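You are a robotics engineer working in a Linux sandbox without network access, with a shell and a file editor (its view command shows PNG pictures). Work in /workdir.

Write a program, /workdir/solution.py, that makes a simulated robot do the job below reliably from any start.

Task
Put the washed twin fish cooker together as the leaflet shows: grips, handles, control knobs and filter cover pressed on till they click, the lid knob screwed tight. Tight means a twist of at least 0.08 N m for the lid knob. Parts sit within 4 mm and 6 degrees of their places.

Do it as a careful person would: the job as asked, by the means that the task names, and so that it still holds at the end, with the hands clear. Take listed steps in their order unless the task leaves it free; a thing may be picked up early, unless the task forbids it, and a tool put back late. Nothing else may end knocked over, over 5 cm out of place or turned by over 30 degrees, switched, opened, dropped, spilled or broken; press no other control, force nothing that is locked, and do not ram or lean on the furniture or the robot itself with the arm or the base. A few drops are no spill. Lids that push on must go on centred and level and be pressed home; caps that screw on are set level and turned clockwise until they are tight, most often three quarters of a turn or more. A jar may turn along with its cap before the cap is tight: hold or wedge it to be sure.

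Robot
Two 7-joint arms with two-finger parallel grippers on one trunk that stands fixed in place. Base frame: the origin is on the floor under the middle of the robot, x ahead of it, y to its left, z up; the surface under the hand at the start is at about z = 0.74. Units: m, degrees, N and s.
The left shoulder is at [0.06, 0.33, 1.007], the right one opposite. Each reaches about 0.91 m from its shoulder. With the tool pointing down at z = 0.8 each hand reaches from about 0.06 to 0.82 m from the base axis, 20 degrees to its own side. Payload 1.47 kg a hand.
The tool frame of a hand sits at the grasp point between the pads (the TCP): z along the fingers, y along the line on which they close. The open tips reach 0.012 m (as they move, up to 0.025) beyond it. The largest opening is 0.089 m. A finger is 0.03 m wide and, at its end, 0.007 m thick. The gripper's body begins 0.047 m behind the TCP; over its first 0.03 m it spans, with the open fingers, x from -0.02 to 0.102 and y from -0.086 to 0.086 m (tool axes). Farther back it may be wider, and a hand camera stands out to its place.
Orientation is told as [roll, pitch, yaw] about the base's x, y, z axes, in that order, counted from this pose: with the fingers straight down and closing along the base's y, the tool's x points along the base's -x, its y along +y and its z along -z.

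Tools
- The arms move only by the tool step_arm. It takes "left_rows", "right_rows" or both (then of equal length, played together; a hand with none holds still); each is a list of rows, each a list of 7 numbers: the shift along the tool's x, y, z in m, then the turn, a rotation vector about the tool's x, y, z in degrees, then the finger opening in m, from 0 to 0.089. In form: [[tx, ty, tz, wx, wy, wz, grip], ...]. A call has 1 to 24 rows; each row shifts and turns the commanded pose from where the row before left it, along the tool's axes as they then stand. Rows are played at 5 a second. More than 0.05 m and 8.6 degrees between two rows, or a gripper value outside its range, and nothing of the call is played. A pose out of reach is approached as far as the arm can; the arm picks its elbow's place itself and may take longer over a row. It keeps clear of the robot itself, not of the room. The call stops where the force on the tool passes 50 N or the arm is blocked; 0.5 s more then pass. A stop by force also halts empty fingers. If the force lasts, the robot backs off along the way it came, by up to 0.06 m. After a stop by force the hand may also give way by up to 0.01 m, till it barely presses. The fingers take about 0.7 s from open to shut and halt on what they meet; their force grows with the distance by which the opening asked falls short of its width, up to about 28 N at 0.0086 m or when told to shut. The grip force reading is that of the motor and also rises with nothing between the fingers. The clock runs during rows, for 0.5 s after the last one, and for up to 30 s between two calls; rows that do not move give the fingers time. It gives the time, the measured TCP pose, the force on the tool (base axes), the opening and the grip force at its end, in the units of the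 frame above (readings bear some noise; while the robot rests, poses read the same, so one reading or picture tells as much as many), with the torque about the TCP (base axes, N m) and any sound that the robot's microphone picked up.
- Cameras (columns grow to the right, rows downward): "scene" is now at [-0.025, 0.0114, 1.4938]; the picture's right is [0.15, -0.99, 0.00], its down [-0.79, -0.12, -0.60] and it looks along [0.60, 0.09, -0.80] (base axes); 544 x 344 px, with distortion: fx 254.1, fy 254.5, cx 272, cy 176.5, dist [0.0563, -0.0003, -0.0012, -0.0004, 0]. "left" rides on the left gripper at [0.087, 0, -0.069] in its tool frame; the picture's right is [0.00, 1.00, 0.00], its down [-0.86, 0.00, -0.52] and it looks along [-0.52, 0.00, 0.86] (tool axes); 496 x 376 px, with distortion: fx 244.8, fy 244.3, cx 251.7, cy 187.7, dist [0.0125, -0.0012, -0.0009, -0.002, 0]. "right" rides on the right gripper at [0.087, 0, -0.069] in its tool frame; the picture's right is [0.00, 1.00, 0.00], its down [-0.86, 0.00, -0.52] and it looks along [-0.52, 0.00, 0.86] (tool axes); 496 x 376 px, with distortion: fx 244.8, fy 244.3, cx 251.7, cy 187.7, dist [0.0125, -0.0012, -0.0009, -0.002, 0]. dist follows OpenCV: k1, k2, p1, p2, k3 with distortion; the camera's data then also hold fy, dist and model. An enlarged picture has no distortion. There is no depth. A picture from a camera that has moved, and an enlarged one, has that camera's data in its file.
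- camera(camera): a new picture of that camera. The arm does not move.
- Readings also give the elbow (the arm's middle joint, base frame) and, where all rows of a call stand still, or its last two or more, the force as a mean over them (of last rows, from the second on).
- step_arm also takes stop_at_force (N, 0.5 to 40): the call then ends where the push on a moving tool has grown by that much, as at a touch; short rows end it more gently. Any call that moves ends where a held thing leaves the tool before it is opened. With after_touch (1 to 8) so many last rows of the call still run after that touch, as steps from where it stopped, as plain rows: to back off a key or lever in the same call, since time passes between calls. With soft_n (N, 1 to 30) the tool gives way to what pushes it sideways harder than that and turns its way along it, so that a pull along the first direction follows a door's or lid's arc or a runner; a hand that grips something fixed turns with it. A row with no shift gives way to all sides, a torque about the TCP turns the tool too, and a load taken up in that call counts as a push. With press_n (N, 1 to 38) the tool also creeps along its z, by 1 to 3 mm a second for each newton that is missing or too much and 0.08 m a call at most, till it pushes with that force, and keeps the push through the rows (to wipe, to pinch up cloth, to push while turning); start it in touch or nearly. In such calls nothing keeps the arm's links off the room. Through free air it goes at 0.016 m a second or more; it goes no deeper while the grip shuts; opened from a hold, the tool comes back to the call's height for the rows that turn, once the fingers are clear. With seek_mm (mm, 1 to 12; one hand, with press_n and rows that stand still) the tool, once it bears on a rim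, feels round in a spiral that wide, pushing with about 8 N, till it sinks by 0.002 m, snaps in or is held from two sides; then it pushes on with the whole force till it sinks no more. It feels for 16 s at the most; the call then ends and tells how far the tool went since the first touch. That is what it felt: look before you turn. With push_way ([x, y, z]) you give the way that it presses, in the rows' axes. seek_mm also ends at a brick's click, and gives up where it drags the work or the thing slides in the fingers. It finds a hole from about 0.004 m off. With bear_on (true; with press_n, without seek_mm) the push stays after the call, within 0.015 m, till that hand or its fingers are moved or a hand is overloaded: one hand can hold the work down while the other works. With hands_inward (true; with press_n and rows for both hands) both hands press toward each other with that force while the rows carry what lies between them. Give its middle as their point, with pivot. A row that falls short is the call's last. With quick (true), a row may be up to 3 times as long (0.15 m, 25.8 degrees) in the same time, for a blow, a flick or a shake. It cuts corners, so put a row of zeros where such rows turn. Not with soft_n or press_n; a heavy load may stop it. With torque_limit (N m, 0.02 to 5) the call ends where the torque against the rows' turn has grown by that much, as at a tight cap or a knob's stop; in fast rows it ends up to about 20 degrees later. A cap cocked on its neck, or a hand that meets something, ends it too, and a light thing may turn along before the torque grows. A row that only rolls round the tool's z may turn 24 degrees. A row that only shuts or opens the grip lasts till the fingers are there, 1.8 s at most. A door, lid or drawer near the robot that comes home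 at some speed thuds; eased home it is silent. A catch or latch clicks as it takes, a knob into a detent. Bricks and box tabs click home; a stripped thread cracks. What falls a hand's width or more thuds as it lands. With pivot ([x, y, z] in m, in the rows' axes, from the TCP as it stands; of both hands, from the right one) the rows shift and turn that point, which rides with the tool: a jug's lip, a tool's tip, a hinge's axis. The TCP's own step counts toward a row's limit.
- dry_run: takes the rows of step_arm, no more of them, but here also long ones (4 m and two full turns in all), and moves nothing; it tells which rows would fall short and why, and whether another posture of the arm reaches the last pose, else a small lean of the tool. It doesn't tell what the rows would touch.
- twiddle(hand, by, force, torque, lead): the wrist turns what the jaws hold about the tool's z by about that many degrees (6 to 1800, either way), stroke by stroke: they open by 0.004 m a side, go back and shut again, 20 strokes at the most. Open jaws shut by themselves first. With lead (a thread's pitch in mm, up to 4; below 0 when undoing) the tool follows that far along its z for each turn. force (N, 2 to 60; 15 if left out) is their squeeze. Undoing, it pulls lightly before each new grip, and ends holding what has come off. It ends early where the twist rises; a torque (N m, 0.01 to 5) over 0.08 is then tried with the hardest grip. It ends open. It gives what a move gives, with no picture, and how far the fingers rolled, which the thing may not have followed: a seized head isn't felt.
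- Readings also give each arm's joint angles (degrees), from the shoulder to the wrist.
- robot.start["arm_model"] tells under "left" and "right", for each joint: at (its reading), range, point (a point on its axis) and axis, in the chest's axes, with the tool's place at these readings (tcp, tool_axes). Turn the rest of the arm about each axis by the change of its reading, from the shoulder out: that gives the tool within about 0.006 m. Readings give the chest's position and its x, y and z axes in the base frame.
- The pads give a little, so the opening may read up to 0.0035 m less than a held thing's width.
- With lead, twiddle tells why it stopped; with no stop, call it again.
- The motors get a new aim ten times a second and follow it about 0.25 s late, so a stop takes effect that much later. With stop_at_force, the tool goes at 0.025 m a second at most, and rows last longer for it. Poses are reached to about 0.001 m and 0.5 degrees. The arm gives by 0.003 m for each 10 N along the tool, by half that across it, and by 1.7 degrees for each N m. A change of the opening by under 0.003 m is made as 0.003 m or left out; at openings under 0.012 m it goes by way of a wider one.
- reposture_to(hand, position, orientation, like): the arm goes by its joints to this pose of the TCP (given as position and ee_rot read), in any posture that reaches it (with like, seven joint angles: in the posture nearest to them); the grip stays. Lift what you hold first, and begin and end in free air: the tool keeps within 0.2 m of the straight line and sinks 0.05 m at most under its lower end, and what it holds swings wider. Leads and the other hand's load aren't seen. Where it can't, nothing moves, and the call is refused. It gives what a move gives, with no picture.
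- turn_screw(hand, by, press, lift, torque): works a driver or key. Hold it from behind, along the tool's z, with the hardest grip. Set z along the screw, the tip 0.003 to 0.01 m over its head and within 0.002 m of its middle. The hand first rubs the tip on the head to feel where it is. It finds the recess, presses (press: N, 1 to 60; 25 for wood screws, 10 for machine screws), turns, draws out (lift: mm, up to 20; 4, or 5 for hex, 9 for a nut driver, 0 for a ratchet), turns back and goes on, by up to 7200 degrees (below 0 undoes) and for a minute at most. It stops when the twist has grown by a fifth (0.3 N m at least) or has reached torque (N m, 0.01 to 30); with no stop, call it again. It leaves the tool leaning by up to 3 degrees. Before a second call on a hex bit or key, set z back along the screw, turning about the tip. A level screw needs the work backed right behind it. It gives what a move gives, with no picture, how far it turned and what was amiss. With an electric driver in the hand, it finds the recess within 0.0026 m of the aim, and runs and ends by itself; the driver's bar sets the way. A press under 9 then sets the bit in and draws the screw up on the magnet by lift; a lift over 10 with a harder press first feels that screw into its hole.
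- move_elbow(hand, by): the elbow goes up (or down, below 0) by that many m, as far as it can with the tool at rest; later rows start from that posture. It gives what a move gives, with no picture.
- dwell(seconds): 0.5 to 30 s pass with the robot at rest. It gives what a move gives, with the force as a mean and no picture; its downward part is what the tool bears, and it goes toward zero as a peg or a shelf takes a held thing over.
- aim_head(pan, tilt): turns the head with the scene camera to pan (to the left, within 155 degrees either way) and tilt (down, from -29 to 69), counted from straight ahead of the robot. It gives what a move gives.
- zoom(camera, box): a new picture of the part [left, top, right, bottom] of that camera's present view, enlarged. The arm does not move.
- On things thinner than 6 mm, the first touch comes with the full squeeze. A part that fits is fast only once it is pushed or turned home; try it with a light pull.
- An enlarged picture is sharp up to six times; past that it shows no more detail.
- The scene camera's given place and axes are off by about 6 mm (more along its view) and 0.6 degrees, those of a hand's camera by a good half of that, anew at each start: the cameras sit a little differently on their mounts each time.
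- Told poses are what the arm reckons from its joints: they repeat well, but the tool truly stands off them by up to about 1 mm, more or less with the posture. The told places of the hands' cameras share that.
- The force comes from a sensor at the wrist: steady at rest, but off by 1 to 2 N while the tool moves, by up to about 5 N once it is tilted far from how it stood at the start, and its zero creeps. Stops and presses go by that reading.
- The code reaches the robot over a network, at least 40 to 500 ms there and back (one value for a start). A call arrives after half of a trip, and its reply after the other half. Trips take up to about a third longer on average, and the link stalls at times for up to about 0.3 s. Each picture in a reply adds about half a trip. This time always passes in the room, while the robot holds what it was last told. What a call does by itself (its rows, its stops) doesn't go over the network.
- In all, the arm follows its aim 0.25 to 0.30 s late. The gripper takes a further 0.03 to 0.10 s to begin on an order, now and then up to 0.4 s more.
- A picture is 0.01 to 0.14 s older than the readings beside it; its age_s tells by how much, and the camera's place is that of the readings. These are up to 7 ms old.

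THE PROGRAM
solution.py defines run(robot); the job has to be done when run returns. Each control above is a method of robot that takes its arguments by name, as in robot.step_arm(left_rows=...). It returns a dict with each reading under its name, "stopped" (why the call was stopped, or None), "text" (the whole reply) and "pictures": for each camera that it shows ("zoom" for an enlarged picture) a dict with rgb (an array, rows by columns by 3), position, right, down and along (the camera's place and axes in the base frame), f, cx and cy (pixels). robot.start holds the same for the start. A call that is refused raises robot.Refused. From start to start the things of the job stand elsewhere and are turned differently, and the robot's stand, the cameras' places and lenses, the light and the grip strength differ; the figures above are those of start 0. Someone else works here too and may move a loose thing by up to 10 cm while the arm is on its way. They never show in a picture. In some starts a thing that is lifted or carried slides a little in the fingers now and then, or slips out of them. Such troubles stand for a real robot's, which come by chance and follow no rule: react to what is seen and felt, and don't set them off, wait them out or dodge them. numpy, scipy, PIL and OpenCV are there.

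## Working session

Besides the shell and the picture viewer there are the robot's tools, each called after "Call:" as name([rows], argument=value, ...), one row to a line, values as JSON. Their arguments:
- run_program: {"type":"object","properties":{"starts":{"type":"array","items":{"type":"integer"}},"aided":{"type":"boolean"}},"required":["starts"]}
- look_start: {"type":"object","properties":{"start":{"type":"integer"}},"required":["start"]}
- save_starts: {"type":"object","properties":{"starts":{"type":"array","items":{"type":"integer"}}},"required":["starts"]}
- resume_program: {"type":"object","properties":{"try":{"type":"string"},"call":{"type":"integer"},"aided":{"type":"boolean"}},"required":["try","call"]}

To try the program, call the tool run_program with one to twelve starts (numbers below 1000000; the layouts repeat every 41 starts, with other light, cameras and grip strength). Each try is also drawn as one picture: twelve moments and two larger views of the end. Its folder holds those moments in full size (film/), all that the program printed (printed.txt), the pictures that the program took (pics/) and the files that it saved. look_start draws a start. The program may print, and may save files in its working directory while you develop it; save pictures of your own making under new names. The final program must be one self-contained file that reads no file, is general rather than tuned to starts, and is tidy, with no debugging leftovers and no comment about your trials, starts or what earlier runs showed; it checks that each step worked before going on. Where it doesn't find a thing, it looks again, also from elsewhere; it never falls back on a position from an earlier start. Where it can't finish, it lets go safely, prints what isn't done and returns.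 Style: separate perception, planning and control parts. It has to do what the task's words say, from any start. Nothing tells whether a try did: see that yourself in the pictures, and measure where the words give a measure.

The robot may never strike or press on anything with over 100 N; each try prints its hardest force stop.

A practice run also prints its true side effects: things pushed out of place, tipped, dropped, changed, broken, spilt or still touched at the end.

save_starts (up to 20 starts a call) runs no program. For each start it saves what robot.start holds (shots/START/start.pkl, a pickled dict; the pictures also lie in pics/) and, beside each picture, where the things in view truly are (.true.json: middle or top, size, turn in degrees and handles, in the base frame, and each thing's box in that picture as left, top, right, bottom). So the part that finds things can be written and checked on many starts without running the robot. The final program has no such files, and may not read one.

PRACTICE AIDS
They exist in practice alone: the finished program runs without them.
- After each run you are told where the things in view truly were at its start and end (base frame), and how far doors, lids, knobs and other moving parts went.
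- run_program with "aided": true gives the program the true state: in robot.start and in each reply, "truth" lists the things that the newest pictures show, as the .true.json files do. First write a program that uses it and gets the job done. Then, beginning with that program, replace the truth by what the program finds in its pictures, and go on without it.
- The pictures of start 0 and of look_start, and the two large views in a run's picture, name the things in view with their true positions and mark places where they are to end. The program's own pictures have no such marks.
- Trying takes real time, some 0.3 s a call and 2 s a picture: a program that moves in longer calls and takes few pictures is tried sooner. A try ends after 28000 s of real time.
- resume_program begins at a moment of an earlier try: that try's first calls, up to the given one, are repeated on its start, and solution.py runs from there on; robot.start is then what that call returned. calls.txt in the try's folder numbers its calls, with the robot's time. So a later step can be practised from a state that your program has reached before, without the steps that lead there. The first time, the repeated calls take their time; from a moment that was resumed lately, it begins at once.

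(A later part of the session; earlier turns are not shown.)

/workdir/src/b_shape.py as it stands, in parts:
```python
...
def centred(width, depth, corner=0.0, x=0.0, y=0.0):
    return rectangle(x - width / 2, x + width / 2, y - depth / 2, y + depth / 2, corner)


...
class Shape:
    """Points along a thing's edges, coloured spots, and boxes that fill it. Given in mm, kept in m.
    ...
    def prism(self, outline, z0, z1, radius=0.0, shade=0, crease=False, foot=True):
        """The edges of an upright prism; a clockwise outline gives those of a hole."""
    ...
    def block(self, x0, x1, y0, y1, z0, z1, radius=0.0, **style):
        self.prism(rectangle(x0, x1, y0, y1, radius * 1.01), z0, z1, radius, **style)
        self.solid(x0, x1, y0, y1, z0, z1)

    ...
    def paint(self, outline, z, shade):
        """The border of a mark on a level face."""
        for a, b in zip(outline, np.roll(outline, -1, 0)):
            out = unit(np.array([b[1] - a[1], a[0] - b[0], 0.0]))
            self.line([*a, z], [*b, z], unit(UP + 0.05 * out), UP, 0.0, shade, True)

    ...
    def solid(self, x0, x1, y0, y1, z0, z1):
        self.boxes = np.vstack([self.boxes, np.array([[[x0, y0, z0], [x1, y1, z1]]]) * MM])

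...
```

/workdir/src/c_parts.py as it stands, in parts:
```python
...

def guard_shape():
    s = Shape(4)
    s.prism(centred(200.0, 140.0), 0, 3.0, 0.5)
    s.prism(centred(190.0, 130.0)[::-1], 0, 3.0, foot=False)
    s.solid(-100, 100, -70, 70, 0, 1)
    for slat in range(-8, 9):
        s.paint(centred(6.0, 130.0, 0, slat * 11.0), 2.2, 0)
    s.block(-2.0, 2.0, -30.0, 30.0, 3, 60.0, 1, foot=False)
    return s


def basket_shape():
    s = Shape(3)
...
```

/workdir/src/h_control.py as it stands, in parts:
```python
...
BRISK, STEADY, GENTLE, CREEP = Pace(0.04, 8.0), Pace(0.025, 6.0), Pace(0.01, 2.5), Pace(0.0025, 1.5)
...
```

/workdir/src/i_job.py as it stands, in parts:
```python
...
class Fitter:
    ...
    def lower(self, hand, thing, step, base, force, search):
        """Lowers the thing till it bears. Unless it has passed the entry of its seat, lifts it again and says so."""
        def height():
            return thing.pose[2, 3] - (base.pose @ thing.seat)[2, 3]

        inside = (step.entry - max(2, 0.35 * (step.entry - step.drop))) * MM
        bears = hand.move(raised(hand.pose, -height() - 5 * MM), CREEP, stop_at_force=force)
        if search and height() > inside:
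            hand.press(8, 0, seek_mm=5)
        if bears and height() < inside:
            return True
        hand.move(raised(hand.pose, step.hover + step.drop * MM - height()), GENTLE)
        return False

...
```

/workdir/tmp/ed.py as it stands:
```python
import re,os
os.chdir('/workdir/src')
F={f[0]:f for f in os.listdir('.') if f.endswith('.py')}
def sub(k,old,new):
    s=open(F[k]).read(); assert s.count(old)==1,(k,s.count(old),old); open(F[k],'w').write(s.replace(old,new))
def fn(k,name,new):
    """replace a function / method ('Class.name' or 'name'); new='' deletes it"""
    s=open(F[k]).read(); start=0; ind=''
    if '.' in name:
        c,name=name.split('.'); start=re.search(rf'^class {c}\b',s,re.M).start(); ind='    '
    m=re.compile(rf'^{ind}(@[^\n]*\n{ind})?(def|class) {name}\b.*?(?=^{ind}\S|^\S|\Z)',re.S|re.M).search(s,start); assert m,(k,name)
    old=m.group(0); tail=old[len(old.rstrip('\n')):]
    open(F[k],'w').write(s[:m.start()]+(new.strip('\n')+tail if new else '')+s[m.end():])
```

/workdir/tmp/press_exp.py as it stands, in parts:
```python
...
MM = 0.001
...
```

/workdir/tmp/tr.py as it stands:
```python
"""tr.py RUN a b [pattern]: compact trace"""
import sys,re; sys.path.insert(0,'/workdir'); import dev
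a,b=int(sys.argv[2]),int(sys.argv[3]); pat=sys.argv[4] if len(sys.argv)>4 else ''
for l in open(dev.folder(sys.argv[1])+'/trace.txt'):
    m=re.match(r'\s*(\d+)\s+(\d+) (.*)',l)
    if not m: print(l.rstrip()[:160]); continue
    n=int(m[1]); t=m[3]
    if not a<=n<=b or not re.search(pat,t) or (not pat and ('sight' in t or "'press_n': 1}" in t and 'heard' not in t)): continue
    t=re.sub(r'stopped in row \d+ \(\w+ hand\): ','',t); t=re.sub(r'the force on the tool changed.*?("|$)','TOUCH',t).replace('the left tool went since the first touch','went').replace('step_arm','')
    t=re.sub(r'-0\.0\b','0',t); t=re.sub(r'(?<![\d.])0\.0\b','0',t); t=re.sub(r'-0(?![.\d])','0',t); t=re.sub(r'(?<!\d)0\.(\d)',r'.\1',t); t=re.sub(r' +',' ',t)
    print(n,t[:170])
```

View /workdir/tmp/m.png

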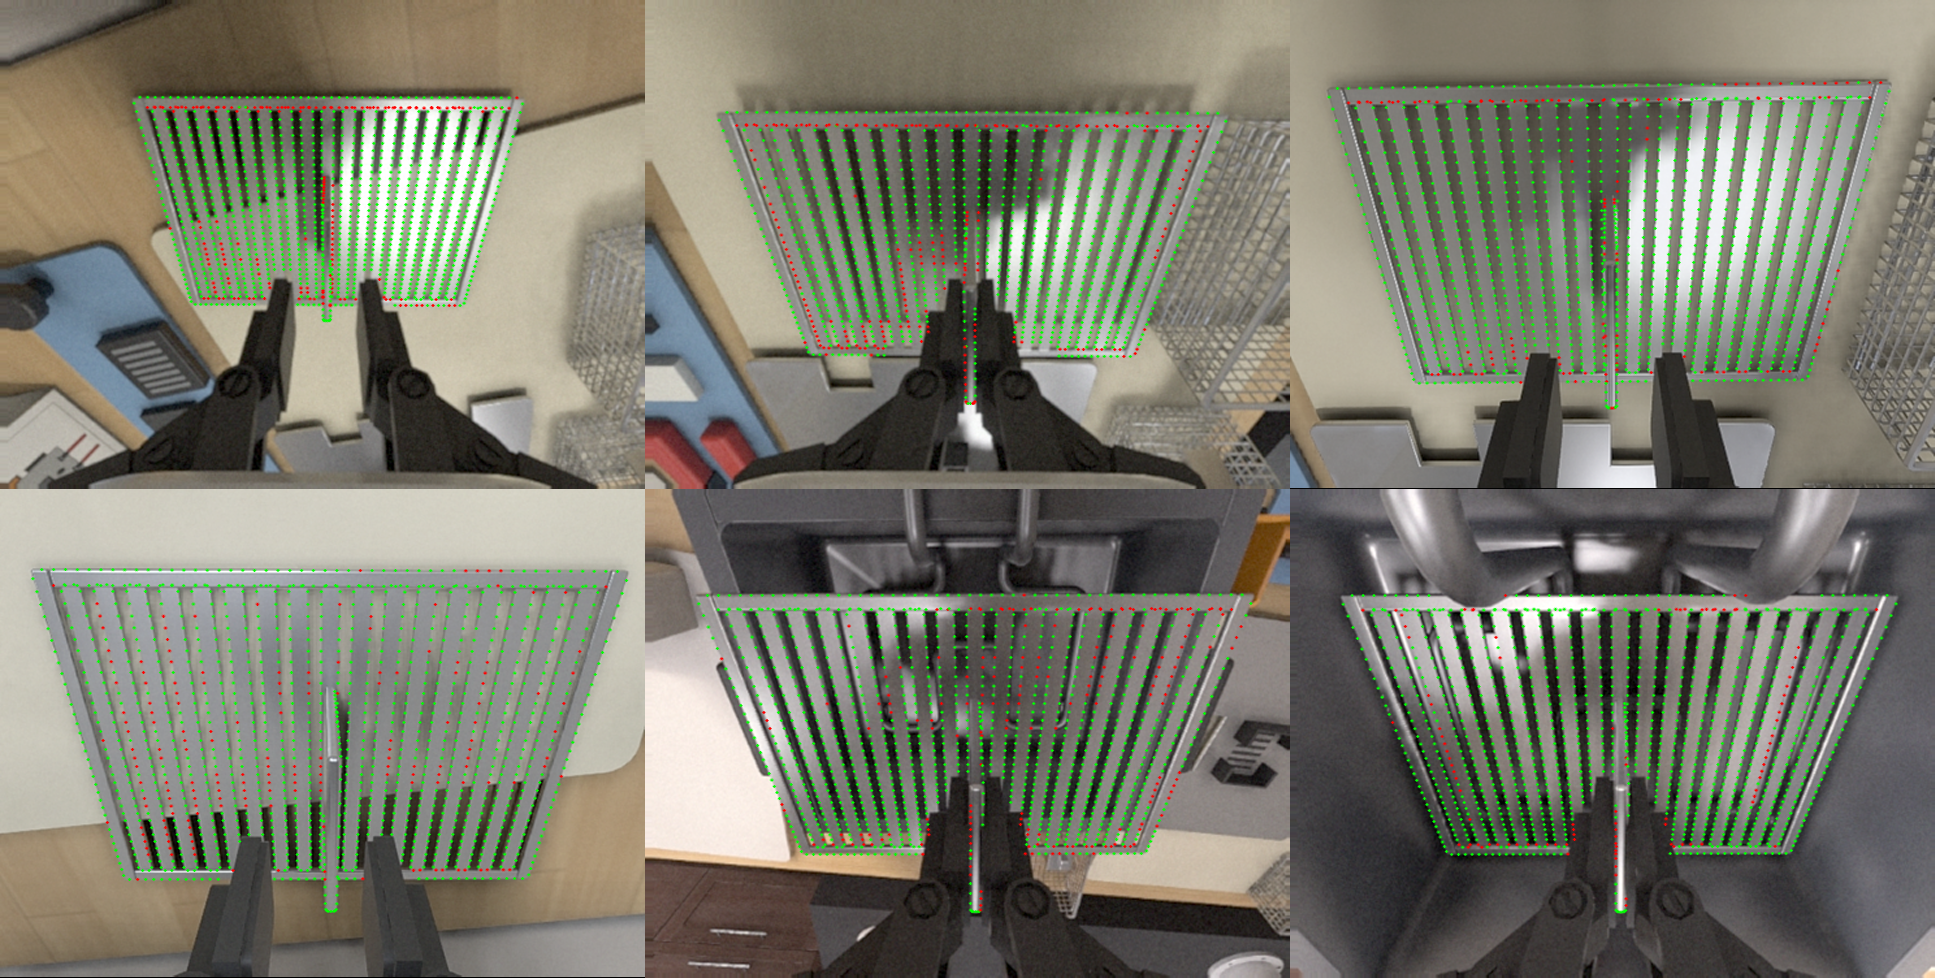

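```bash
cd /workdir/tmp && cat > e4.py <<'E'
from ed import *
fn('c','guard_shape','''
def guard_shape():
    s = Shape(3)
    s.prism(centred(199.6, 139.4), 0, 3.0, 0.5)
    s.prism(centred(190.0, 129.8)[::-1], 0, 3.0, foot=False)
    s.solid(-100, 100, -70, 70, 0, 1)
    s.block(-2.0, 2.0, -30.0, 30.0, 3, 60.0, 1, foot=False)
    s.spacing = 26
    for slat in range(-8, 9):
        s.paint(centred(6.3, 129.8, 0, slat * 11.05), 2.0, 0)
    return s
''')
sub('i',"-height() - 5 * MM), CREEP","-height() - 0.012), CREEP")
E
python e4.py; cat h1.py; ls ../runs; grep -h "sight\|measure" ../runs/027*/trace.txt | awk '{print $3,$4,$5,$6}' | head -150 | tr '\n' ';'
```

```text
from rp import *
FX=pickle.load(open('fixtures.pkl','rb'))
for n in map(int,sys.argv[1:]):
    R=Run(f'020_start{n}'); V=[R.view(k) for k in R.pics(side='left')]
    calibrate_on_fingers(R.cams['left'],[v for v in V if v.whole][:3])
    for v in V: v.place()
    S=Scene(); S.fixtures=[Thing(TABLE,FX[n][0][1])]
    ch=Chart([v for v in V if v.whole],(0.1,-0.65),(1.0,1.05),3*MM); t,s=S.sight(HOUSING,ch,V)
    print(n,len(V),round(s,2),t and terr(t,start_truth(n)))
002_start1
003_start0
004_start0
005_start0
006_start0
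007_start0
008_start4
009_start0
010_start0
011_start0
012_start0
013_start0
014_start0
015_start0
016_start0
017_start0
018_start0
019_start12
019_start7
020_start0
020_start1
020_start2
020_start3
020_start4
020_start5
020_start6
020_start7
020_start8
020_start9
021_start12
022_start0
023_start0
024_start0
024_start4
025_start4
026_start4
027_start1
027_start4
sight table 0.28 (587;sight housing 0.51 (574;sight pot 0.66 (469;sight heater 0.51 (488;sight lid 0.82 (472;sight guard 0.55 (464;sight basket 0.57 (274;sight basket 0.50 (273;sight handle 0.87 (721;sight handle 0.85 (670;sight filter cover 0.88;sight side grip 0.88;sight side grip 0.88;sight drip cup 0.47;sight charcoal filter 0.84;sight grease filter 0.73;sight red knob 0.70;sight white knob 0.33;sight lid knob 0.77;sight wide mat 0.72;sight wide mat 0.63;sight narrow mat 0.77;sight leaflet 0.53 (858;measure housing 0.44 (575;measure pot 0.67 (469;measure heater 0.51 (487;measure lid 0.82 (472;measure guard 0.54 (464;measure basket 0.55 (275;measure basket 0.45 (275;measure handle 0.82 (721;measure handle 0.84 (670;measure filter cover 0.80;measure side grip 0.77;measure side grip 0.84;measure drip cup 0.55;measure charcoal filter 0.84;measure grease filter 0.70;measure red knob 0.78;measure white knob 0.20;measure lid knob 0.61;measure housing 0.45 (575;measure pot 0.66 (470;measure heater 0.49 (488;measure lid 0.82 (472;measure guard 0.54 (463;measure basket 0.54 (275;measure basket 0.45 (276;measure handle 0.84 (722;measure handle 0.86 (670;measure filter cover 0.82;measure side grip 0.78;measure side grip 0.85;measure drip cup 0.57;measure charcoal filter 0.85;measure grease filter 0.65;measure red knob 0.79;measure white knob 0.19;measure lid knob 0.60;measure drip cup 0.77;sight drip cup 0.80;measure side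 grip 0.81;sight side grip 0.85;measure side grip 0.88;sight side grip 0.89;measure side grip 0.90;sight side grip 0.91;measure pot 0.67 (470;sight pot 0.55 (471;> step_arm {'press_n': 8,;measure heater 0.61 (488;sight heater 0.62 (489;measure red knob 0.69;sight red knob 0.42;measure red knob 0.83;sight red knob 0.81;measure white knob 0.24;sight white knob 0.26;measure white knob 0.37;sight white knob 0.33;measure white knob 0.16;sight white knob 0.25;measure white knob 0.36;sight white knob 0.32;measure white knob 0.27;sight white knob 0.28;measure white knob 0.37;sight white knob 0.32;measure white knob 0.19;sight white knob 0.23;measure white knob 0.36;sight white knob 0.32;measure white knob 0.25;sight white knob 0.29;measure white knob 0.36;sight white knob 0.33;measure white knob 0.18;sight white knob 0.29;measure white knob 0.37;sight white knob 0.33;measure white knob 0.23;sight white knob 0.25;measure white knob 0.37;sight white knob 0.33;measure white knob 0.20;sight white knob 0.24;measure white knob 0.36;sight white knob 0.33;measure white knob 0.25;sight white knob 0.28;measure white knob 0.36;sight white knob 0.32;measure white knob 0.24;sight white knob 0.29;measure white knob 0.36;sight white knob 0.31;measure white knob 0.24;sight white knob 0.27;measure white knob 0.37;sight white knob 0.33;measure white knob 0.16;sight white knob 0.28;measure white knob 0.37;sight white knob 0.33;measure white knob 0.18;sight white knob 0.26;measure white knob 0.35;sight white knob 0.33;measure white knob 0.22;sight white knob 0.26;measure white knob 0.35;sight white knob 0.33;measure white knob 0.17;sight white knob 0.26;measure white knob 0.36;sight white knob 0.33;measure white knob 0.25;sight white knob 0.25;measure white knob 0.36;sight white knob 0.32;measure white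 knob 0.17;sight white knob 0.26;measure white knob 0.36;sight white knob 0.33;measure white knob 0.16;sight white knob 0.26;measure white knob 0.36;sight white knob 0.33;measure white knob 0.23;sight white knob 0.25;
```

```bash
cd /workdir/runs && for d in 020_start*; do echo $d $(stat -c '%w' $d | cut -c12-19) $(ls -l --time-style=full-iso $d | awk 'NR>1{print substr($7,1,8)}' | sort | sed -n '1p;$p' | tr '\n' ' '); done; grep STEP 027_start4/trace.txt 024_start0/trace.txt; nproc; free -g
```

```text
020_start0 18:35:02 00:00:00 18:35:36
020_start1 18:35:45 00:00:00 18:36:17
020_start2 18:35:49 00:00:00 18:36:20
020_start3 18:35:30 00:00:00 18:36:04
020_start4 18:35:25 00:00:00 18:36:02
020_start5 18:35:28 00:00:00 18:36:04
020_start6 18:35:27 00:00:00 18:35:59
020_start7 18:35:04 00:00:00 18:35:41
020_start8 18:35:02 00:00:00 18:35:41
020_start9 18:35:04 00:00:00 18:35:35
027_start4/trace.txt:  45    97 STEP 0 drip cup real 139s
027_start4/trace.txt:  78   166 STEP 1 side grip real 235s
027_start4/trace.txt: 113   228 STEP 2 side grip real 341s
027_start4/trace.txt: 146   286 STEP 3 pot real 439s
027_start4/trace.txt: 186   365 STEP 4 heater real 550s
027_start4/trace.txt: 217   421 STEP 5 red knob real 623s
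027_start4/trace.txt: 254   485 STEP 6 white knob real 702s
027_start4/trace.txt: 288   550 STEP 7 guard real 749s
024_start0/trace.txt:  44    90 STEP 0 drip cup real 115s
024_start0/trace.txt:  74   149 STEP 1 side grip real 161s
024_start0/trace.txt: 113   214 STEP 2 side grip real 236s
024_start0/trace.txt: 154   277 STEP 3 pot real 297s
024_start0/trace.txt: 188   345 STEP 4 heater real 361s
024_start0/trace.txt: 213   387 STEP 5 red knob real 402s
024_start0/trace.txt: 287   496 STEP 6 white knob real 510s
024_start0/trace.txt: 327   556 STEP 7 guard real 575s
024_start0/trace.txt: 412   701 STEP 8 basket real 730s
024_start0/trace.txt: 445   754 STEP 9 basket real 804s
024_start0/trace.txt: 475   803 STEP 10 handle real 868s
024_start0/trace.txt: 565   951 STEP 11 handle real 1052s
024_start0/trace.txt: 643  1067 STEP 12 lid real 1180s
024_start0/trace.txt: 679  1119 STEP 13 grease filter real 1245s
024_start0/trace.txt: 775  1270 STEP 14 charcoal filter real 1447s
2
               total        used        free      shared  buff/cache   available
Mem:               3           0           3           0           0           3
Swap:              0           0           0
```

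```bash
cd /workdir && cat dev.py build.py; python tmp/tr.py 027_start4 0 80 | cut -c1-170 | tail -40
```

```text
"""dev helpers: load the pieces, record a run"""
import sys, glob, pickle, time, os
sys.path.insert(0,'/workdir')
def source(upto='z'):
    return ''.join(open(f).read() for f in sorted(glob.glob('/workdir/src/*.py')) if os.path.basename(f)[0]<=upto)
class Recorder:
    """wraps the robot; logs calls and replies; pictures as png bytes"""
    def __init__(s,robot):
        import cv2,numpy as np
        s._r=robot; s.Refused=robot.Refused; s.start=robot.start; s._f=open('calls.pkl','wb'); s._n=0; s._put('start',{},robot.start)
    def _put(s,name,kw,r):
        import cv2,numpy as np
        s.last=r; r=dict(r)
        if r.get('pictures'):
            r['pictures']={k:{**{a:b for a,b in p.items() if a!='rgb'},'png':cv2.imencode('.png',np.asarray(p['rgb']),[cv2.IMWRITE_PNG_COMPRESSION,1])[1]} for k,p in r['pictures'].items()}
        pickle.dump((name,kw,r),s._f); s._f.flush(); s._n+=1
    def __getattr__(s,name):
        def call(**kw):
            try: r=getattr(s._r,name)(**kw)
            except s._r.Refused as e:
                s._put(name,kw,{'refused':str(e)}); raise
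            s._put(name,kw,r); return r
        return call
def folder(run): return sorted(glob.glob(f'/workdir/runs/{run}')+glob.glob(f'/workdir/runs/{run}_*'))[0]
def calls(run,decode=True):
    import cv2
    d=folder(run); out=[]
    with open(d+'/calls.pkl','rb') as f:
        while True:
            try: c=pickle.load(f)
            except EOFError: break
            if decode:
                for p in (c[2].get('pictures') or {}).values(): p['rgb']=cv2.imdecode(p.pop('png'),1)
            out.append(c)
    return out
"""python3 build.py [dev [key=value ...] | final]"""
import sys, dev
src=dev.source()
if len(sys.argv)>1 and sys.argv[1]=='dev':
    opts=dict(a.split('=') for a in sys.argv[2:])
    src+=f"\n\nOPTS={opts!r}\n"+open('/workdir/devhooks.py').read()
open('/workdir/solution.py','w').write(src)
compile(src,'solution.py','exec'); print(len(src.split('\n')),'lines')
45  measure drip cup .47 (279 631 748)y100t0 (2.0 -1.8 2.0)[-2.6 -4.2 .1] ERR(-2 -2 0)y0t0/0
45  measure charcoal filter .82 (691 -202 748)y0t0 (.5 -.2 .9)[2.4 -1.1 0] ERR(1 -2 0)y0t0/0
45  measure grease filter .66 (691 -131 748)y180t0 (.2 -.5 1.7)[9.1 .1 .2] ERR(1 -1 0)y0t0/0
45  measure red knob .80 (236 899 748)y-39t0 (.7 -1.2 1.9)[-2.6 .9 17.2] 
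45  measure white knob .54 (310 833 748)y-141t0 (2.5 -1.2 2.1)[-2.5 -9.1 -4.1] ERR(-2 -2 0)y1t0/0
45  measure lid knob .76 (706 -373 748)y-2t0 (-.7 1.0 .8)[2.8 2.2 -1.1] 
45  measure housing .48 (501 220 740)y-15t0 (.1 .1 .4)[0 0 0] ERR(0 1 0)y0t0/0
45  measure pot .55 (521 864 748)y162t0 (-.1 -.1 .1)[0 0 0] ERR(-1 0 0)y0t0/0
45  measure heater .63 (507 588 748)y-82t0 (-.8 -.1 .6)[0 .3 0] ERR(-2 0 0)y0t0/0
45  measure lid .81 (486 -55 748)y0t0 (.1 .2 0)[.1 0 0] ERR(0 0 -1)y0t0/0
45  measure guard .51 (491 -369 748)y164t0 (-.7 .2 .1)[0 0 0] ERR(0 0 -1)y0t0/0
45  measure basket .57 (290 -250 748)y0t0 (.2 .4 -.1)[0 0 -.1] ERR(1 0 0)y0t0/0
45  measure basket .53 (289 -31 748)y1t0 (-.2 -.2 -.3)[0 0 .3] ERR(0 -1 0)y1t0/0
45  measure handle .82 (718 -13 748)y0t0 (0 -.2 .3)[0 0 0] ERR(1 0 0)y0t0/0
45  measure handle .84 (664 -13 748)y0t0 (.3 .2 .1)[0 0 0] ERR(1 1 0)y0t0/0
45  measure filter cover .76 (663 -282 748)y92t0 (-.2 0 0)[0 0 -.1] ERR(0 0 0)y0t0/0
45  measure side grip .88 (310 504 748)y132t0 (.1 -.2 -.2)[0 0 -.1] ERR(-1 0 0)y0t0/0
45  measure side grip .85 (313 588 748)y97t0 (.1 -.2 -.3)[0 0 0] ERR(-1 0 0)y-1t0/0
45  measure drip cup .44 (280 634 748)y99t0 (-.2 .3 -.2)[0 0 -1.0] ERR(-1 1 0)y-1t0/0
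45  measure charcoal filter .81 (691 -201 748)y0t0 (-.1 0 .2)[0 0 0] ERR(1 -1 0)y0t0/0
45  measure grease filter .68 (690 -130 748)y-180t0 (0 0 -.3)[0 0 .1] ERR(0 0 0)y0t0/0
45  measure red knob .80 (237 902 748)y-33t0 (.3 -.4 0)[0 0 5.9] 
45  measure white knob .54 (312 835 748)y-140t0 (-.2 -.2 .1)[0 0 .5] ERR(0 0 0)y2t0/0
45  measure lid knob .79 (706 -372 748)y-2t0 (-.1 0 0)[0 0 -.8] 
45  mount left (6.7 -.2 -1.6)[-.1 .5 .2]
45  mount right (3.8 1.5 -5.8)[.4 -.1 -.1]
45 STEP 0 drip cup real 139s
45  plan left FINAL hold (0 0 45)y0t180 tilt 0 open 65/43 to (655 251 804)y-15t0 .3s
51  measure drip cup .71 (281 634 748)y101t0 (.2 0 -.1)[0 0 1.5] ERR(0 1 0)y1t0/0
58  gripped 42.9 28.5 [0, -.2, .4]
62  load .72 (0 0 0)[0 0 0] ERR(1 0 -1)y0t0/0
62  gauge housing .48 (-.2 -.2 .5)[-.1 .1 0]ERR(0 1 0)y0t0/0
65  load .68 (0 0 0)[0 0 0] ERR(0 0 -1)y0t0/0
65  gauge housing .49 (.1 0 0)[0 0 0]ERR(0 1 0)y0t0/0
69  > (656.0 251.1 849.7) F [0, -.1, .7] w 42.9 ["TOUCH]
69  landed True (.5 -.1 -.1)[0 -.1 .1]
77  gauge housing .59 (.2 -.2 0)[0 0 -.1]ERR(0 1 0)y0t0/0
78  gauge drip cup .67 (-.5 -.4 0)[0 0 0]ERR(0 -1 -1)y0t0/0 seat (-.4 -.5 0)[0 0 0]
78 STEP 1 side grip real 235s
78  plan left FINAL hold (0 0 18)y0t180 tilt 0 open 89/84 to (361 236 830)y-15t0 .3s
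```

```bash
cd /workdir && python build.py dev upto=0
```

```text
2445 lines
```

Call:
run_program(starts=[10,11,12,13,14,15,16,17,18,19])

```text
start 10: the program ran to its end; ended at 115 s after 46 calls; force stops 0; side effects: none; picture: runs/028_start10/film.png
truly, at the start (base frame, m): fish cooker housing middle [0.533, 0.143, 0.802], turned 175.0 degrees; enamel oil pot middle [0.48, 0.69, 0.798], turned 0.0 degrees; heater unit middle [0.488, 0.45, 0.817], turned -90.0 degrees; element guard middle [0.487, -0.444, 0.778], turned -170.0 degrees; small fry basket middle [0.276, -0.089, 0.795], turned -1.0 degrees; small fry basket middle [0.285, -0.355, 0.795], turned 0.0 degrees; drip cup middle [0.219, 0.573, 0.764], turned 8.0 degrees; fish cooker lid middle [0.482, -0.142, 0.763], turned 0.0 degrees; grease filter middle [0.72, -0.256, 0.752], turned -118.0 degrees; charcoal filter middle [0.721, -0.371, 0.752], turned 165.0 degrees; red heat knob middle [0.324, 0.744, 0.756], turned -25.0 degrees; white timer knob middle [0.259, 0.81, 0.753], turned 18.0 degrees; basket handle middle [0.665, -0.105, 0.757], turned -1.0 degrees; side grip middle [0.26, 0.434, 0.76], turned 93.0 degrees; basket handle middle [0.719, -0.106, 0.757], turned -1.0 degrees; side grip middle [0.281, 0.328, 0.757], turned -20.0 degrees
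truly, at the end (base frame, m): fish cooker housing middle [0.533, 0.143, 0.802], turned 175.0 degrees; enamel oil pot middle [0.48, 0.69, 0.798], turned 0.0 degrees; heater unit middle [0.488, 0.45, 0.817], turned -90.0 degrees; element guard middle [0.487, -0.444, 0.778], turned -170.0 degrees; small fry basket middle [0.276, -0.089, 0.795], turned -1.0 degrees; small fry basket middle [0.285, -0.355, 0.795], turned 0.0 degrees; fish cooker lid middle [0.482, -0.142, 0.763], turned 0.0 degrees; grease filter middle [0.72, -0.256, 0.752], turned -118.0 degrees; charcoal filter middle [0.721, -0.371, 0.752], turned 165.0 degrees; red heat knob middle [0.324, 0.744, 0.756], turned -25.0 degrees; white timer knob middle [0.259, 0.81, 0.753], turned 18.0 degrees; basket handle middle [0.665, -0.105, 0.757], turned -1.0 degrees; side grip middle [0.26, 0.434, 0.76], turned 93.0 degrees; basket handle middle [0.719, -0.106, 0.757], turned -1.0 degrees; side grip middle [0.281, 0.328, 0.757], turned -20.0 degrees; filter cover middle [0.727, -0.492, 0.752], turned -18.0 degrees
Stopped: dev stop. Not mounted: drip cup, side grip, side grip, pot, heater, red knob, white knob, guard, basket, basket, handle, handle, lid, grease filter, charcoal filter, lid knob, filter cover
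real 220s ['0:dev stop']

start 11: the program ran to its end; ended at 107 s after 46 calls; force stops 0; side effects: none; picture: runs/028_start11/film.png
truly, at the start (base frame, m): fish cooker housing middle [0.541, 0.259, 0.802], turned -162.0 degrees; enamel oil pot middle [0.44, 0.869, 0.798], turned 90.0 degrees; heater unit middle [0.496, 0.564, 0.817], turned -89.0 degrees; element guard middle [0.507, -0.348, 0.778], turned 16.0 degrees; small fry basket middle [0.289, -0.048, 0.795], turned 0.0 degrees; small fry basket middle [0.289, -0.268, 0.795], turned 0.0 degrees; drip cup middle [0.261, 0.727, 0.768], turned 43.0 degrees; fish cooker lid middle [0.486, -0.055, 0.763], turned 0.0 degrees; grease filter middle [0.676, -0.197, 0.752], turned 3.0 degrees; charcoal filter middle [0.664, -0.365, 0.752], turned 91.0 degrees; red heat knob middle [0.269, 0.908, 0.756], turned 153.0 degrees; white timer knob middle [0.258, 0.817, 0.756], turned 86.0 degrees; basket handle middle [0.663, -0.013, 0.757], turned 0.0 degrees; side grip middle [0.267, 0.374, 0.752], turned -62.0 degrees; basket handle middle [0.706, 0.007, 0.757], turned 0.0 degrees; side grip middle [0.276, 0.546, 0.76], turned 76.0 degrees
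truly, at the end (base frame, m): fish cooker housing middle [0.541, 0.259, 0.802], turned -162.0 degrees; enamel oil pot middle [0.44, 0.869, 0.798], turned 90.0 degrees; heater unit middle [0.496, 0.564, 0.817], turned -89.0 degrees; element guard middle [0.507, -0.348, 0.778], turned 16.0 degrees; small fry basket middle [0.289, -0.048, 0.795], turned 0.0 degrees; small fry basket middle [0.289, -0.268, 0.795], turned 0.0 degrees; drip cup middle [0.261, 0.727, 0.768], turned 43.0 degrees; fish cooker lid middle [0.486, -0.055, 0.763], turned 0.0 degrees; grease filter middle [0.676, -0.197, 0.752], turned 3.0 degrees; charcoal filter middle [0.664, -0.365, 0.752], turned 91.0 degrees; red heat knob middle [0.269, 0.908, 0.756], turned 153.0 degrees; white timer knob middle [0.258, 0.817, 0.756], turned 86.0 degrees; basket handle middle [0.663, -0.013, 0.757], turned 0.0 degrees; side grip middle [0.267, 0.374, 0.752], turned -62.0 degrees; basket handle middle [0.706, 0.007, 0.757], turned 0.0 degrees; side grip middle [0.276, 0.546, 0.76], turned 76.0 degrees
Stopped: dev stop. Not mounted: drip cup, side grip, side grip, pot, heater, red knob, white knob, guard, basket, basket, handle, handle, lid, grease filter, charcoal filter, lid knob, filter cover
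real 188s ['0:dev stop']

start 12: the program ran to its end; ended at 92 s after 45 calls; force stops 0; side effects: none; picture: runs/028_start12/film.png
truly, at the start (base frame, m): fish cooker housing middle [0.606, 0.153, 0.802], turned -85.0 degrees; enamel oil pot middle [0.534, 0.769, 0.798], turned 103.0 degrees; heater unit middle [0.537, 0.457, 0.817], turned -88.0 degrees; element guard middle [0.565, -0.423, 0.778], turned 127.0 degrees; small fry basket middle [0.327, -0.162, 0.795], turned 1.0 degrees; small fry basket middle [0.332, -0.382, 0.795], turned 1.0 degrees; drip cup middle [0.342, 0.561, 0.768], turned 86.0 degrees; fish cooker lid middle [0.525, -0.165, 0.763], turned 1.0 degrees; grease filter middle [0.74, -0.23, 0.752], turned 0.0 degrees; charcoal filter middle [0.74, -0.3, 0.752], turned 0.0 degrees; red heat knob middle [0.313, 0.742, 0.756], turned 10.0 degrees; white timer knob middle [0.35, 0.649, 0.756], turned -74.0 degrees; basket handle middle [0.713, -0.113, 0.757], turned 0.0 degrees; side grip middle [0.38, 0.48, 0.76], turned 178.0 degrees; basket handle middle [0.767, -0.113, 0.757], turned 0.0 degrees; side grip middle [0.353, 0.354, 0.76], turned 134.0 degrees
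truly, at the end (base frame, m): fish cooker housing middle [0.606, 0.153, 0.802], turned -85.0 degrees; enamel oil pot middle [0.534, 0.769, 0.798], turned 103.0 degrees; heater unit middle [0.537, 0.457, 0.817], turned -88.0 degrees; element guard middle [0.565, -0.423, 0.778], turned 127.0 degrees; small fry basket middle [0.327, -0.162, 0.795], turned 1.0 degrees; small fry basket middle [0.332, -0.382, 0.795], turned 1.0 degrees; drip cup middle [0.342, 0.561, 0.768], turned 86.0 degrees; fish cooker lid middle [0.525, -0.165, 0.763], turned 1.0 degrees; grease filter middle [0.74, -0.23, 0.752], turned 0.0 degrees; charcoal filter middle [0.74, -0.3, 0.752], turned 0.0 degrees; red heat knob middle [0.313, 0.742, 0.756], turned 10.0 degrees; white timer knob middle [0.35, 0.649, 0.756], turned -74.0 degrees; basket handle middle [0.713, -0.113, 0.757], turned 0.0 degrees; side grip middle [0.38, 0.48, 0.76], turned 178.0 degrees; basket handle middle [0.767, -0.113, 0.757], turned 0.0 degrees; side grip middle [0.353, 0.354, 0.76], turned 134.0 degrees
Stopped: dev stop. Not mounted: drip cup, side grip, side grip, pot, heater, red knob, white knob, guard, basket, basket, handle, handle, lid, grease filter, charcoal filter, lid knob, filter cover
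real 187s ['0:dev stop']

start 13: the program ran to its end; ended at 110 s after 46 calls; force stops 0; side effects: none; picture: runs/028_start13/film.png
truly, at the start (base frame, m): fish cooker housing middle [0.544, 0.203, 0.802], turned -92.0 degrees; enamel oil pot middle [0.564, 0.793, 0.798], turned 159.0 degrees; heater unit middle [0.488, 0.5, 0.817], turned -90.0 degrees; element guard middle [0.53, -0.336, 0.778], turned 87.0 degrees; small fry basket middle [0.28, -0.104, 0.795], turned 0.0 degrees; small fry basket middle [0.28, -0.324, 0.795], turned 0.0 degrees; drip cup middle [0.221, 0.563, 0.764], turned -12.0 degrees; fish cooker lid middle [0.477, -0.111, 0.763], turned 0.0 degrees; grease filter middle [0.714, -0.182, 0.752], turned -71.0 degrees; charcoal filter middle [0.69, -0.258, 0.752], turned 3.0 degrees; red heat knob middle [0.29, 0.847, 0.756], turned 114.0 degrees; white timer knob middle [0.364, 0.767, 0.756], turned 33.0 degrees; basket handle middle [0.653, -0.073, 0.757], turned 3.0 degrees; side grip middle [0.34, 0.556, 0.76], turned 8.0 degrees; basket handle middle [0.707, -0.07, 0.757], turned 3.0 degrees; side grip middle [0.273, 0.396, 0.759], turned 46.0 degrees
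truly, at the end (base frame, m): fish cooker housing middle [0.544, 0.203, 0.802], turned -92.0 degrees; enamel oil pot middle [0.564, 0.793, 0.798], turned 159.0 degrees; heater unit middle [0.488, 0.5, 0.817], turned -90.0 degrees; element guard middle [0.53, -0.336, 0.778], turned 87.0 degrees; small fry basket middle [0.28, -0.104, 0.795], turned 0.0 degrees; small fry basket middle [0.28, -0.324, 0.795], turned 0.0 degrees; fish cooker lid middle [0.477, -0.111, 0.763], turned 0.0 degrees; grease filter middle [0.714, -0.182, 0.752], turned -71.0 degrees; charcoal filter middle [0.69, -0.258, 0.752], turned 3.0 degrees; red heat knob middle [0.29, 0.847, 0.756], turned 114.0 degrees; white timer knob middle [0.364, 0.767, 0.756], turned 33.0 degrees; basket handle middle [0.653, -0.073, 0.757], turned 3.0 degrees; side grip middle [0.34, 0.556, 0.76], turned 8.0 degrees; basket handle middle [0.707, -0.07, 0.757], turned 3.0 degrees; side grip middle [0.273, 0.396, 0.759], turned 46.0 degrees; filter cover middle [0.694, -0.336, 0.754], turned 3.0 degrees
Stopped: dev stop. Not mounted: drip cup, side grip, side grip, pot, heater, red knob, white knob, guard, basket, basket, handle, handle, lid, grease filter, charcoal filter, lid knob, filter cover
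real 187s ['0:dev stop']

start 14: the program ran to its end; ended at 108 s after 47 calls; force stops 0; side effects: none; picture: runs/028_start14/film.png
truly, at the start (base frame, m): fish cooker housing middle [0.594, 0.26, 0.802], turned -88.0 degrees; enamel oil pot middle [0.61, 0.841, 0.798], turned -103.0 degrees; heater unit middle [0.538, 0.55, 0.817], turned -90.0 degrees; element guard middle [0.53, -0.356, 0.778], turned -132.0 degrees; small fry basket middle [0.333, -0.052, 0.795], turned -1.0 degrees; small fry basket middle [0.331, -0.272, 0.795], turned -1.0 degrees; drip cup middle [0.361, 0.712, 0.768], turned 35.0 degrees; fish cooker lid middle [0.53, -0.061, 0.763], turned -1.0 degrees; grease filter middle [0.746, -0.132, 0.752], turned 2.0 degrees; charcoal filter middle [0.749, -0.202, 0.752], turned 2.0 degrees; red heat knob middle [0.281, 0.89, 0.753], turned -72.0 degrees; white timer knob middle [0.32, 0.781, 0.756], turned 78.0 degrees; basket handle middle [0.715, -0.016, 0.757], turned 2.0 degrees; side grip middle [0.315, 0.458, 0.76], turned 82.0 degrees; basket handle middle [0.769, -0.014, 0.757], turned 2.0 degrees; side grip middle [0.394, 0.488, 0.76], turned 2.0 degrees
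truly, at the end (base frame, m): fish cooker housing middle [0.594, 0.26, 0.802], turned -88.0 degrees; enamel oil pot middle [0.61, 0.841, 0.798], turned -103.0 degrees; heater unit middle [0.538, 0.55, 0.817], turned -90.0 degrees; element guard middle [0.53, -0.356, 0.778], turned -132.0 degrees; small fry basket middle [0.333, -0.052, 0.795], turned -1.0 degrees; small fry basket middle [0.331, -0.272, 0.795], turned -1.0 degrees; drip cup middle [0.361, 0.712, 0.768], turned 35.0 degrees; fish cooker lid middle [0.53, -0.061, 0.763], turned -1.0 degrees; grease filter middle [0.746, -0.132, 0.752], turned 2.0 degrees; charcoal filter middle [0.749, -0.202, 0.752], turned 2.0 degrees; red heat knob middle [0.281, 0.89, 0.753], turned -72.0 degrees; white timer knob middle [0.32, 0.781, 0.756], turned 78.0 degrees; basket handle middle [0.715, -0.016, 0.757], turned 2.0 degrees; side grip middle [0.315, 0.458, 0.76], turned 82.0 degrees; basket handle middle [0.769, -0.014, 0.757], turned 2.0 degrees; side grip middle [0.394, 0.488, 0.76], turned 2.0 degrees
Stopped: dev stop. Not mounted: drip cup, side grip, side grip, pot, heater, red knob, white knob, guard, basket, basket, handle, handle, lid, grease filter, charcoal filter, lid knob, filter cover
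real 220s ['0:dev stop']

start 15: the program ran to its end; ended at 120 s after 46 calls; force stops 0; side effects: none; picture: runs/028_start15/film.png
truly, at the start (base frame, m): fish cooker housing middle [0.573, 0.275, 0.802], turned -91.0 degrees; enamel oil pot middle [0.482, 0.826, 0.798], turned 4.0 degrees; heater unit middle [0.508, 0.588, 0.817], turned -86.0 degrees; element guard middle [0.514, -0.278, 0.778], turned -15.0 degrees; small fry basket middle [0.281, -0.028, 0.795], turned -14.0 degrees; small fry basket middle [0.289, -0.268, 0.795], turned 0.0 degrees; drip cup middle [0.262, 0.722, 0.768], turned -75.0 degrees; fish cooker lid middle [0.486, -0.055, 0.763], turned 0.0 degrees; grease filter middle [0.69, -0.13, 0.752], turned 0.0 degrees; charcoal filter middle [0.69, -0.2, 0.752], turned 0.0 degrees; red heat knob middle [0.324, 0.866, 0.756], turned -71.0 degrees; white timer knob middle [0.29, 0.784, 0.756], turned -83.0 degrees; basket handle middle [0.663, -0.013, 0.757], turned 0.0 degrees; side grip middle [0.264, 0.417, 0.752], turned 55.0 degrees; basket handle middle [0.717, -0.013, 0.757], turned 0.0 degrees; side grip middle [0.287, 0.59, 0.76], turned -139.0 degrees
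truly, at the end (base frame, m): fish cooker housing middle [0.573, 0.275, 0.802], turned -91.0 degrees; enamel oil pot middle [0.482, 0.826, 0.798], turned 4.0 degrees; heater unit middle [0.508, 0.588, 0.817], turned -86.0 degrees; element guard middle [0.514, -0.278, 0.778], turned -15.0 degrees; small fry basket middle [0.281, -0.028, 0.795], turned -14.0 degrees; small fry basket middle [0.289, -0.268, 0.795], turned 0.0 degrees; drip cup middle [0.262, 0.722, 0.768], turned -75.0 degrees; fish cooker lid middle [0.486, -0.055, 0.763], turned 0.0 degrees; grease filter middle [0.69, -0.13, 0.752], turned 0.0 degrees; charcoal filter middle [0.69, -0.2, 0.752], turned 0.0 degrees; red heat knob middle [0.324, 0.866, 0.756], turned -71.0 degrees; white timer knob middle [0.29, 0.784, 0.756], turned -83.0 degrees; basket handle middle [0.663, -0.013, 0.757], turned 0.0 degrees; side grip middle [0.264, 0.417, 0.752], turned 55.0 degrees; basket handle middle [0.717, -0.013, 0.757], turned 0.0 degrees; side grip middle [0.287, 0.59, 0.76], turned -139.0 degrees
Stopped: dev stop. Not mounted: drip cup, side grip, side grip, pot, heater, red knob, white knob, guard, basket, basket, handle, handle, lid, grease filter, charcoal filter, lid knob, filter cover
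real 212s ['0:dev stop']

start 16: the program ran to its end; ended at 96 s after 45 calls; force stops 0; side effects: none; picture: runs/028_start16/film.png
truly, at the start (base frame, m): fish cooker housing middle [0.644, 0.246, 0.802], turned -87.0 degrees; enamel oil pot middle [0.525, 0.751, 0.798], turned 178.0 degrees; heater unit middle [0.572, 0.543, 0.817], turned -92.0 degrees; element guard middle [0.565, -0.283, 0.778], turned -89.0 degrees; small fry basket middle [0.339, -0.048, 0.795], turned 0.0 degrees; small fry basket middle [0.339, -0.268, 0.795], turned 0.0 degrees; drip cup middle [0.336, 0.668, 0.768], turned 160.0 degrees; fish cooker lid middle [0.536, -0.055, 0.763], turned 0.0 degrees; grease filter middle [0.744, -0.125, 0.752], turned 3.0 degrees; charcoal filter middle [0.721, -0.366, 0.752], turned -134.0 degrees; red heat knob middle [0.312, 0.892, 0.756], turned -23.0 degrees; white timer knob middle [0.3, 0.803, 0.754], turned 66.0 degrees; basket handle middle [0.711, -0.01, 0.757], turned 3.0 degrees; side grip middle [0.315, 0.364, 0.752], turned 76.0 degrees; basket handle middle [0.765, -0.007, 0.757], turned 3.0 degrees; side grip middle [0.388, 0.444, 0.759], turned 156.0 degrees
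truly, at the end (base frame, m): fish cooker housing middle [0.644, 0.246, 0.802], turned -87.0 degrees; enamel oil pot middle [0.525, 0.751, 0.798], turned 178.0 degrees; heater unit middle [0.572, 0.543, 0.817], turned -92.0 degrees; element guard middle [0.565, -0.283, 0.778], turned -89.0 degrees; small fry basket middle [0.339, -0.048, 0.795], turned 0.0 degrees; small fry basket middle [0.339, -0.268, 0.795], turned 0.0 degrees; drip cup middle [0.336, 0.668, 0.768], turned 160.0 degrees; fish cooker lid middle [0.536, -0.055, 0.763], turned 0.0 degrees; grease filter middle [0.744, -0.125, 0.752], turned 3.0 degrees; charcoal filter middle [0.721, -0.366, 0.752], turned -134.0 degrees; red heat knob middle [0.312, 0.892, 0.756], turned -23.0 degrees; white timer knob middle [0.3, 0.803, 0.754], turned 66.0 degrees; basket handle middle [0.711, -0.01, 0.757], turned 3.0 degrees; side grip middle [0.315, 0.364, 0.752], turned 76.0 degrees; basket handle middle [0.765, -0.007, 0.757], turned 3.0 degrees; side grip middle [0.388, 0.444, 0.759], turned 156.0 degrees
Stopped: dev stop. Not mounted: drip cup, side grip, side grip, pot, heater, red knob, white knob, guard, basket, basket, handle, handle, lid, grease filter, charcoal filter, lid knob, filter cover
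real 204s ['0:dev stop']

start 17: the program ran to its end; ended at 100 s after 45 calls; force stops 0; side effects: none; picture: runs/028_start17/film.png
truly, at the start (base frame, m): fish cooker housing middle [0.609, 0.17, 0.802], turned -92.0 degrees; enamel oil pot middle [0.514, 0.706, 0.798], turned 1.0 degrees; heater unit middle [0.527, 0.466, 0.817], turned -89.0 degrees; element guard middle [0.531, -0.374, 0.778], turned 11.0 degrees; small fry basket middle [0.339, -0.148, 0.795], turned 0.0 degrees; small fry basket middle [0.339, -0.368, 0.795], turned 0.0 degrees; drip cup middle [0.324, 0.554, 0.768], turned -168.0 degrees; fish cooker lid middle [0.536, -0.155, 0.763], turned 0.0 degrees; grease filter middle [0.737, -0.236, 0.752], turned -1.0 degrees; charcoal filter middle [0.736, -0.306, 0.752], turned -1.0 degrees; red heat knob middle [0.354, 0.7, 0.756], turned -73.0 degrees; white timer knob middle [0.284, 0.7, 0.756], turned 2.0 degrees; basket handle middle [0.706, -0.086, 0.757], turned 167.0 degrees; side grip middle [0.376, 0.281, 0.752], turned 79.0 degrees; basket handle middle [0.766, -0.119, 0.757], turned -1.0 degrees; side grip middle [0.299, 0.418, 0.76], turned -177.0 degrees
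truly, at the end (base frame, m): fish cooker housing middle [0.609, 0.17, 0.802], turned -92.0 degrees; enamel oil pot middle [0.514, 0.706, 0.798], turned 1.0 degrees; heater unit middle [0.527, 0.466, 0.817], turned -89.0 degrees; element guard middle [0.531, -0.374, 0.778], turned 11.0 degrees; small fry basket middle [0.339, -0.148, 0.795], turned 0.0 degrees; small fry basket middle [0.339, -0.368, 0.795], turned 0.0 degrees; drip cup middle [0.324, 0.554, 0.768], turned -168.0 degrees; fish cooker lid middle [0.536, -0.155, 0.763], turned 0.0 degrees; grease filter middle [0.737, -0.236, 0.752], turned -1.0 degrees; charcoal filter middle [0.736, -0.306, 0.752], turned -1.0 degrees; red heat knob middle [0.354, 0.7, 0.756], turned -73.0 degrees; white timer knob middle [0.284, 0.7, 0.756], turned 2.0 degrees; basket handle middle [0.706, -0.086, 0.757], turned 167.0 degrees; side grip middle [0.376, 0.281, 0.752], turned 79.0 degrees; basket handle middle [0.766, -0.119, 0.757], turned -1.0 degrees; side grip middle [0.299, 0.418, 0.76], turned -177.0 degrees
Stopped: dev stop. Not mounted: drip cup, side grip, side grip, pot, heater, red knob, white knob, guard, basket, basket, handle, handle, lid, grease filter, charcoal filter, lid knob, filter cover
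real 201s ['0:dev stop']

start 18: the program ran to its end; ended at 107 s after 45 calls; force stops 0; side effects: none; picture: runs/028_start18/film.png
truly, at the start (base frame, m): fish cooker housing middle [0.561, 0.254, 0.802], turned -170.0 degrees; enamel oil pot middle [0.518, 0.847, 0.798], turned 7.0 degrees; heater unit middle [0.475, 0.569, 0.817], turned -90.0 degrees; element guard middle [0.52, -0.373, 0.778], turned 122.0 degrees; small fry basket middle [0.28, -0.059, 0.795], turned 0.0 degrees; small fry basket middle [0.281, -0.279, 0.795], turned 0.0 degrees; drip cup middle [0.3, 0.668, 0.768], turned -52.0 degrees; fish cooker lid middle [0.477, -0.065, 0.763], turned 0.0 degrees; grease filter middle [0.69, -0.13, 0.752], turned 0.0 degrees; charcoal filter middle [0.69, -0.2, 0.752], turned 0.0 degrees; red heat knob middle [0.326, 0.856, 0.756], turned 41.0 degrees; white timer knob middle [0.26, 0.774, 0.756], turned -117.0 degrees; basket handle middle [0.663, -0.013, 0.757], turned 0.0 degrees; side grip middle [0.316, 0.558, 0.76], turned -10.0 degrees; basket handle middle [0.717, -0.013, 0.757], turned 0.0 degrees; side grip middle [0.279, 0.436, 0.756], turned -162.0 degrees
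truly, at the end (base frame, m): fish cooker housing middle [0.561, 0.254, 0.802], turned -170.0 degrees; enamel oil pot middle [0.518, 0.847, 0.798], turned 7.0 degrees; heater unit middle [0.475, 0.569, 0.817], turned -90.0 degrees; element guard middle [0.52, -0.373, 0.778], turned 122.0 degrees; small fry basket middle [0.28, -0.059, 0.795], turned 0.0 degrees; small fry basket middle [0.281, -0.279, 0.795], turned 0.0 degrees; drip cup middle [0.3, 0.668, 0.768], turned -52.0 degrees; fish cooker lid middle [0.477, -0.065, 0.763], turned 0.0 degrees; grease filter middle [0.69, -0.13, 0.752], turned 0.0 degrees; charcoal filter middle [0.69, -0.2, 0.752], turned 0.0 degrees; red heat knob middle [0.326, 0.856, 0.756], turned 41.0 degrees; white timer knob middle [0.26, 0.774, 0.756], turned -117.0 degrees; basket handle middle [0.663, -0.013, 0.757], turned 0.0 degrees; side grip middle [0.316, 0.558, 0.76], turned -10.0 degrees; basket handle middle [0.717, -0.013, 0.757], turned 0.0 degrees; side grip middle [0.279, 0.436, 0.756], turned -162.0 degrees
Stopped: dev stop. Not mounted: drip cup, side grip, side grip, pot, heater, red knob, white knob, guard, basket, basket, handle, handle, lid, grease filter, charcoal filter, lid knob, filter cover
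real 200s ['0:dev stop']

start 19: the program ran to its end; ended at 102 s after 45 calls; force stops 0; side effects: none; picture: runs/028_start19/film.png
truly, at the start (base frame, m): fish cooker housing middle [0.53, 0.256, 0.802], turned -96.0 degrees; enamel oil pot middle [0.482, 0.829, 0.798], turned -62.0 degrees; heater unit middle [0.488, 0.55, 0.817], turned -90.0 degrees; element guard middle [0.546, -0.405, 0.777], turned 2.0 degrees; small fry basket middle [0.289, -0.048, 0.795], turned 0.0 degrees; small fry basket middle [0.289, -0.268, 0.795], turned 0.0 degrees; drip cup middle [0.269, 0.645, 0.768], turned -21.0 degrees; fish cooker lid middle [0.486, -0.055, 0.763], turned 0.0 degrees; grease filter middle [0.69, -0.13, 0.752], turned 0.0 degrees; charcoal filter middle [0.69, -0.2, 0.752], turned 0.0 degrees; red heat knob middle [0.227, 0.817, 0.753], turned 58.0 degrees; white timer knob middle [0.271, 0.75, 0.756], turned -24.0 degrees; basket handle middle [0.663, -0.013, 0.757], turned 0.0 degrees; side grip middle [0.272, 0.378, 0.752], turned -69.0 degrees; basket handle middle [0.705, 0.104, 0.754], turned -3.0 degrees; side grip middle [0.318, 0.552, 0.76], turned 155.0 degrees
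truly, at the end (base frame, m): fish cooker housing middle [0.53, 0.256, 0.802], turned -96.0 degrees; enamel oil pot middle [0.482, 0.829, 0.798], turned -62.0 degrees; heater unit middle [0.488, 0.55, 0.817], turned -90.0 degrees; element guard middle [0.546, -0.405, 0.777], turned 2.0 degrees; small fry basket middle [0.289, -0.048, 0.795], turned 0.0 degrees; small fry basket middle [0.289, -0.268, 0.795], turned 0.0 degrees; drip cup middle [0.269, 0.645, 0.768], turned -21.0 degrees; fish cooker lid middle [0.486, -0.055, 0.763], turned 0.0 degrees; grease filter middle [0.69, -0.13, 0.752], turned 0.0 degrees; charcoal filter middle [0.69, -0.2, 0.752], turned 0.0 degrees; red heat knob middle [0.227, 0.817, 0.753], turned 58.0 degrees; white timer knob middle [0.271, 0.75, 0.756], turned -24.0 degrees; basket handle middle [0.663, -0.013, 0.757], turned 0.0 degrees; side grip middle [0.272, 0.378, 0.752], turned -69.0 degrees; basket handle middle [0.705, 0.104, 0.754], turned -3.0 degrees; side grip middle [0.318, 0.552, 0.76], turned 155.0 degrees
Stopped: dev stop. Not mounted: drip cup, side grip, side grip, pot, heater, red knob, white knob, guard, basket, basket, handle, handle, lid, grease filter, charcoal filter, lid knob, filter cover
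real 218s ['0:dev stop']
```

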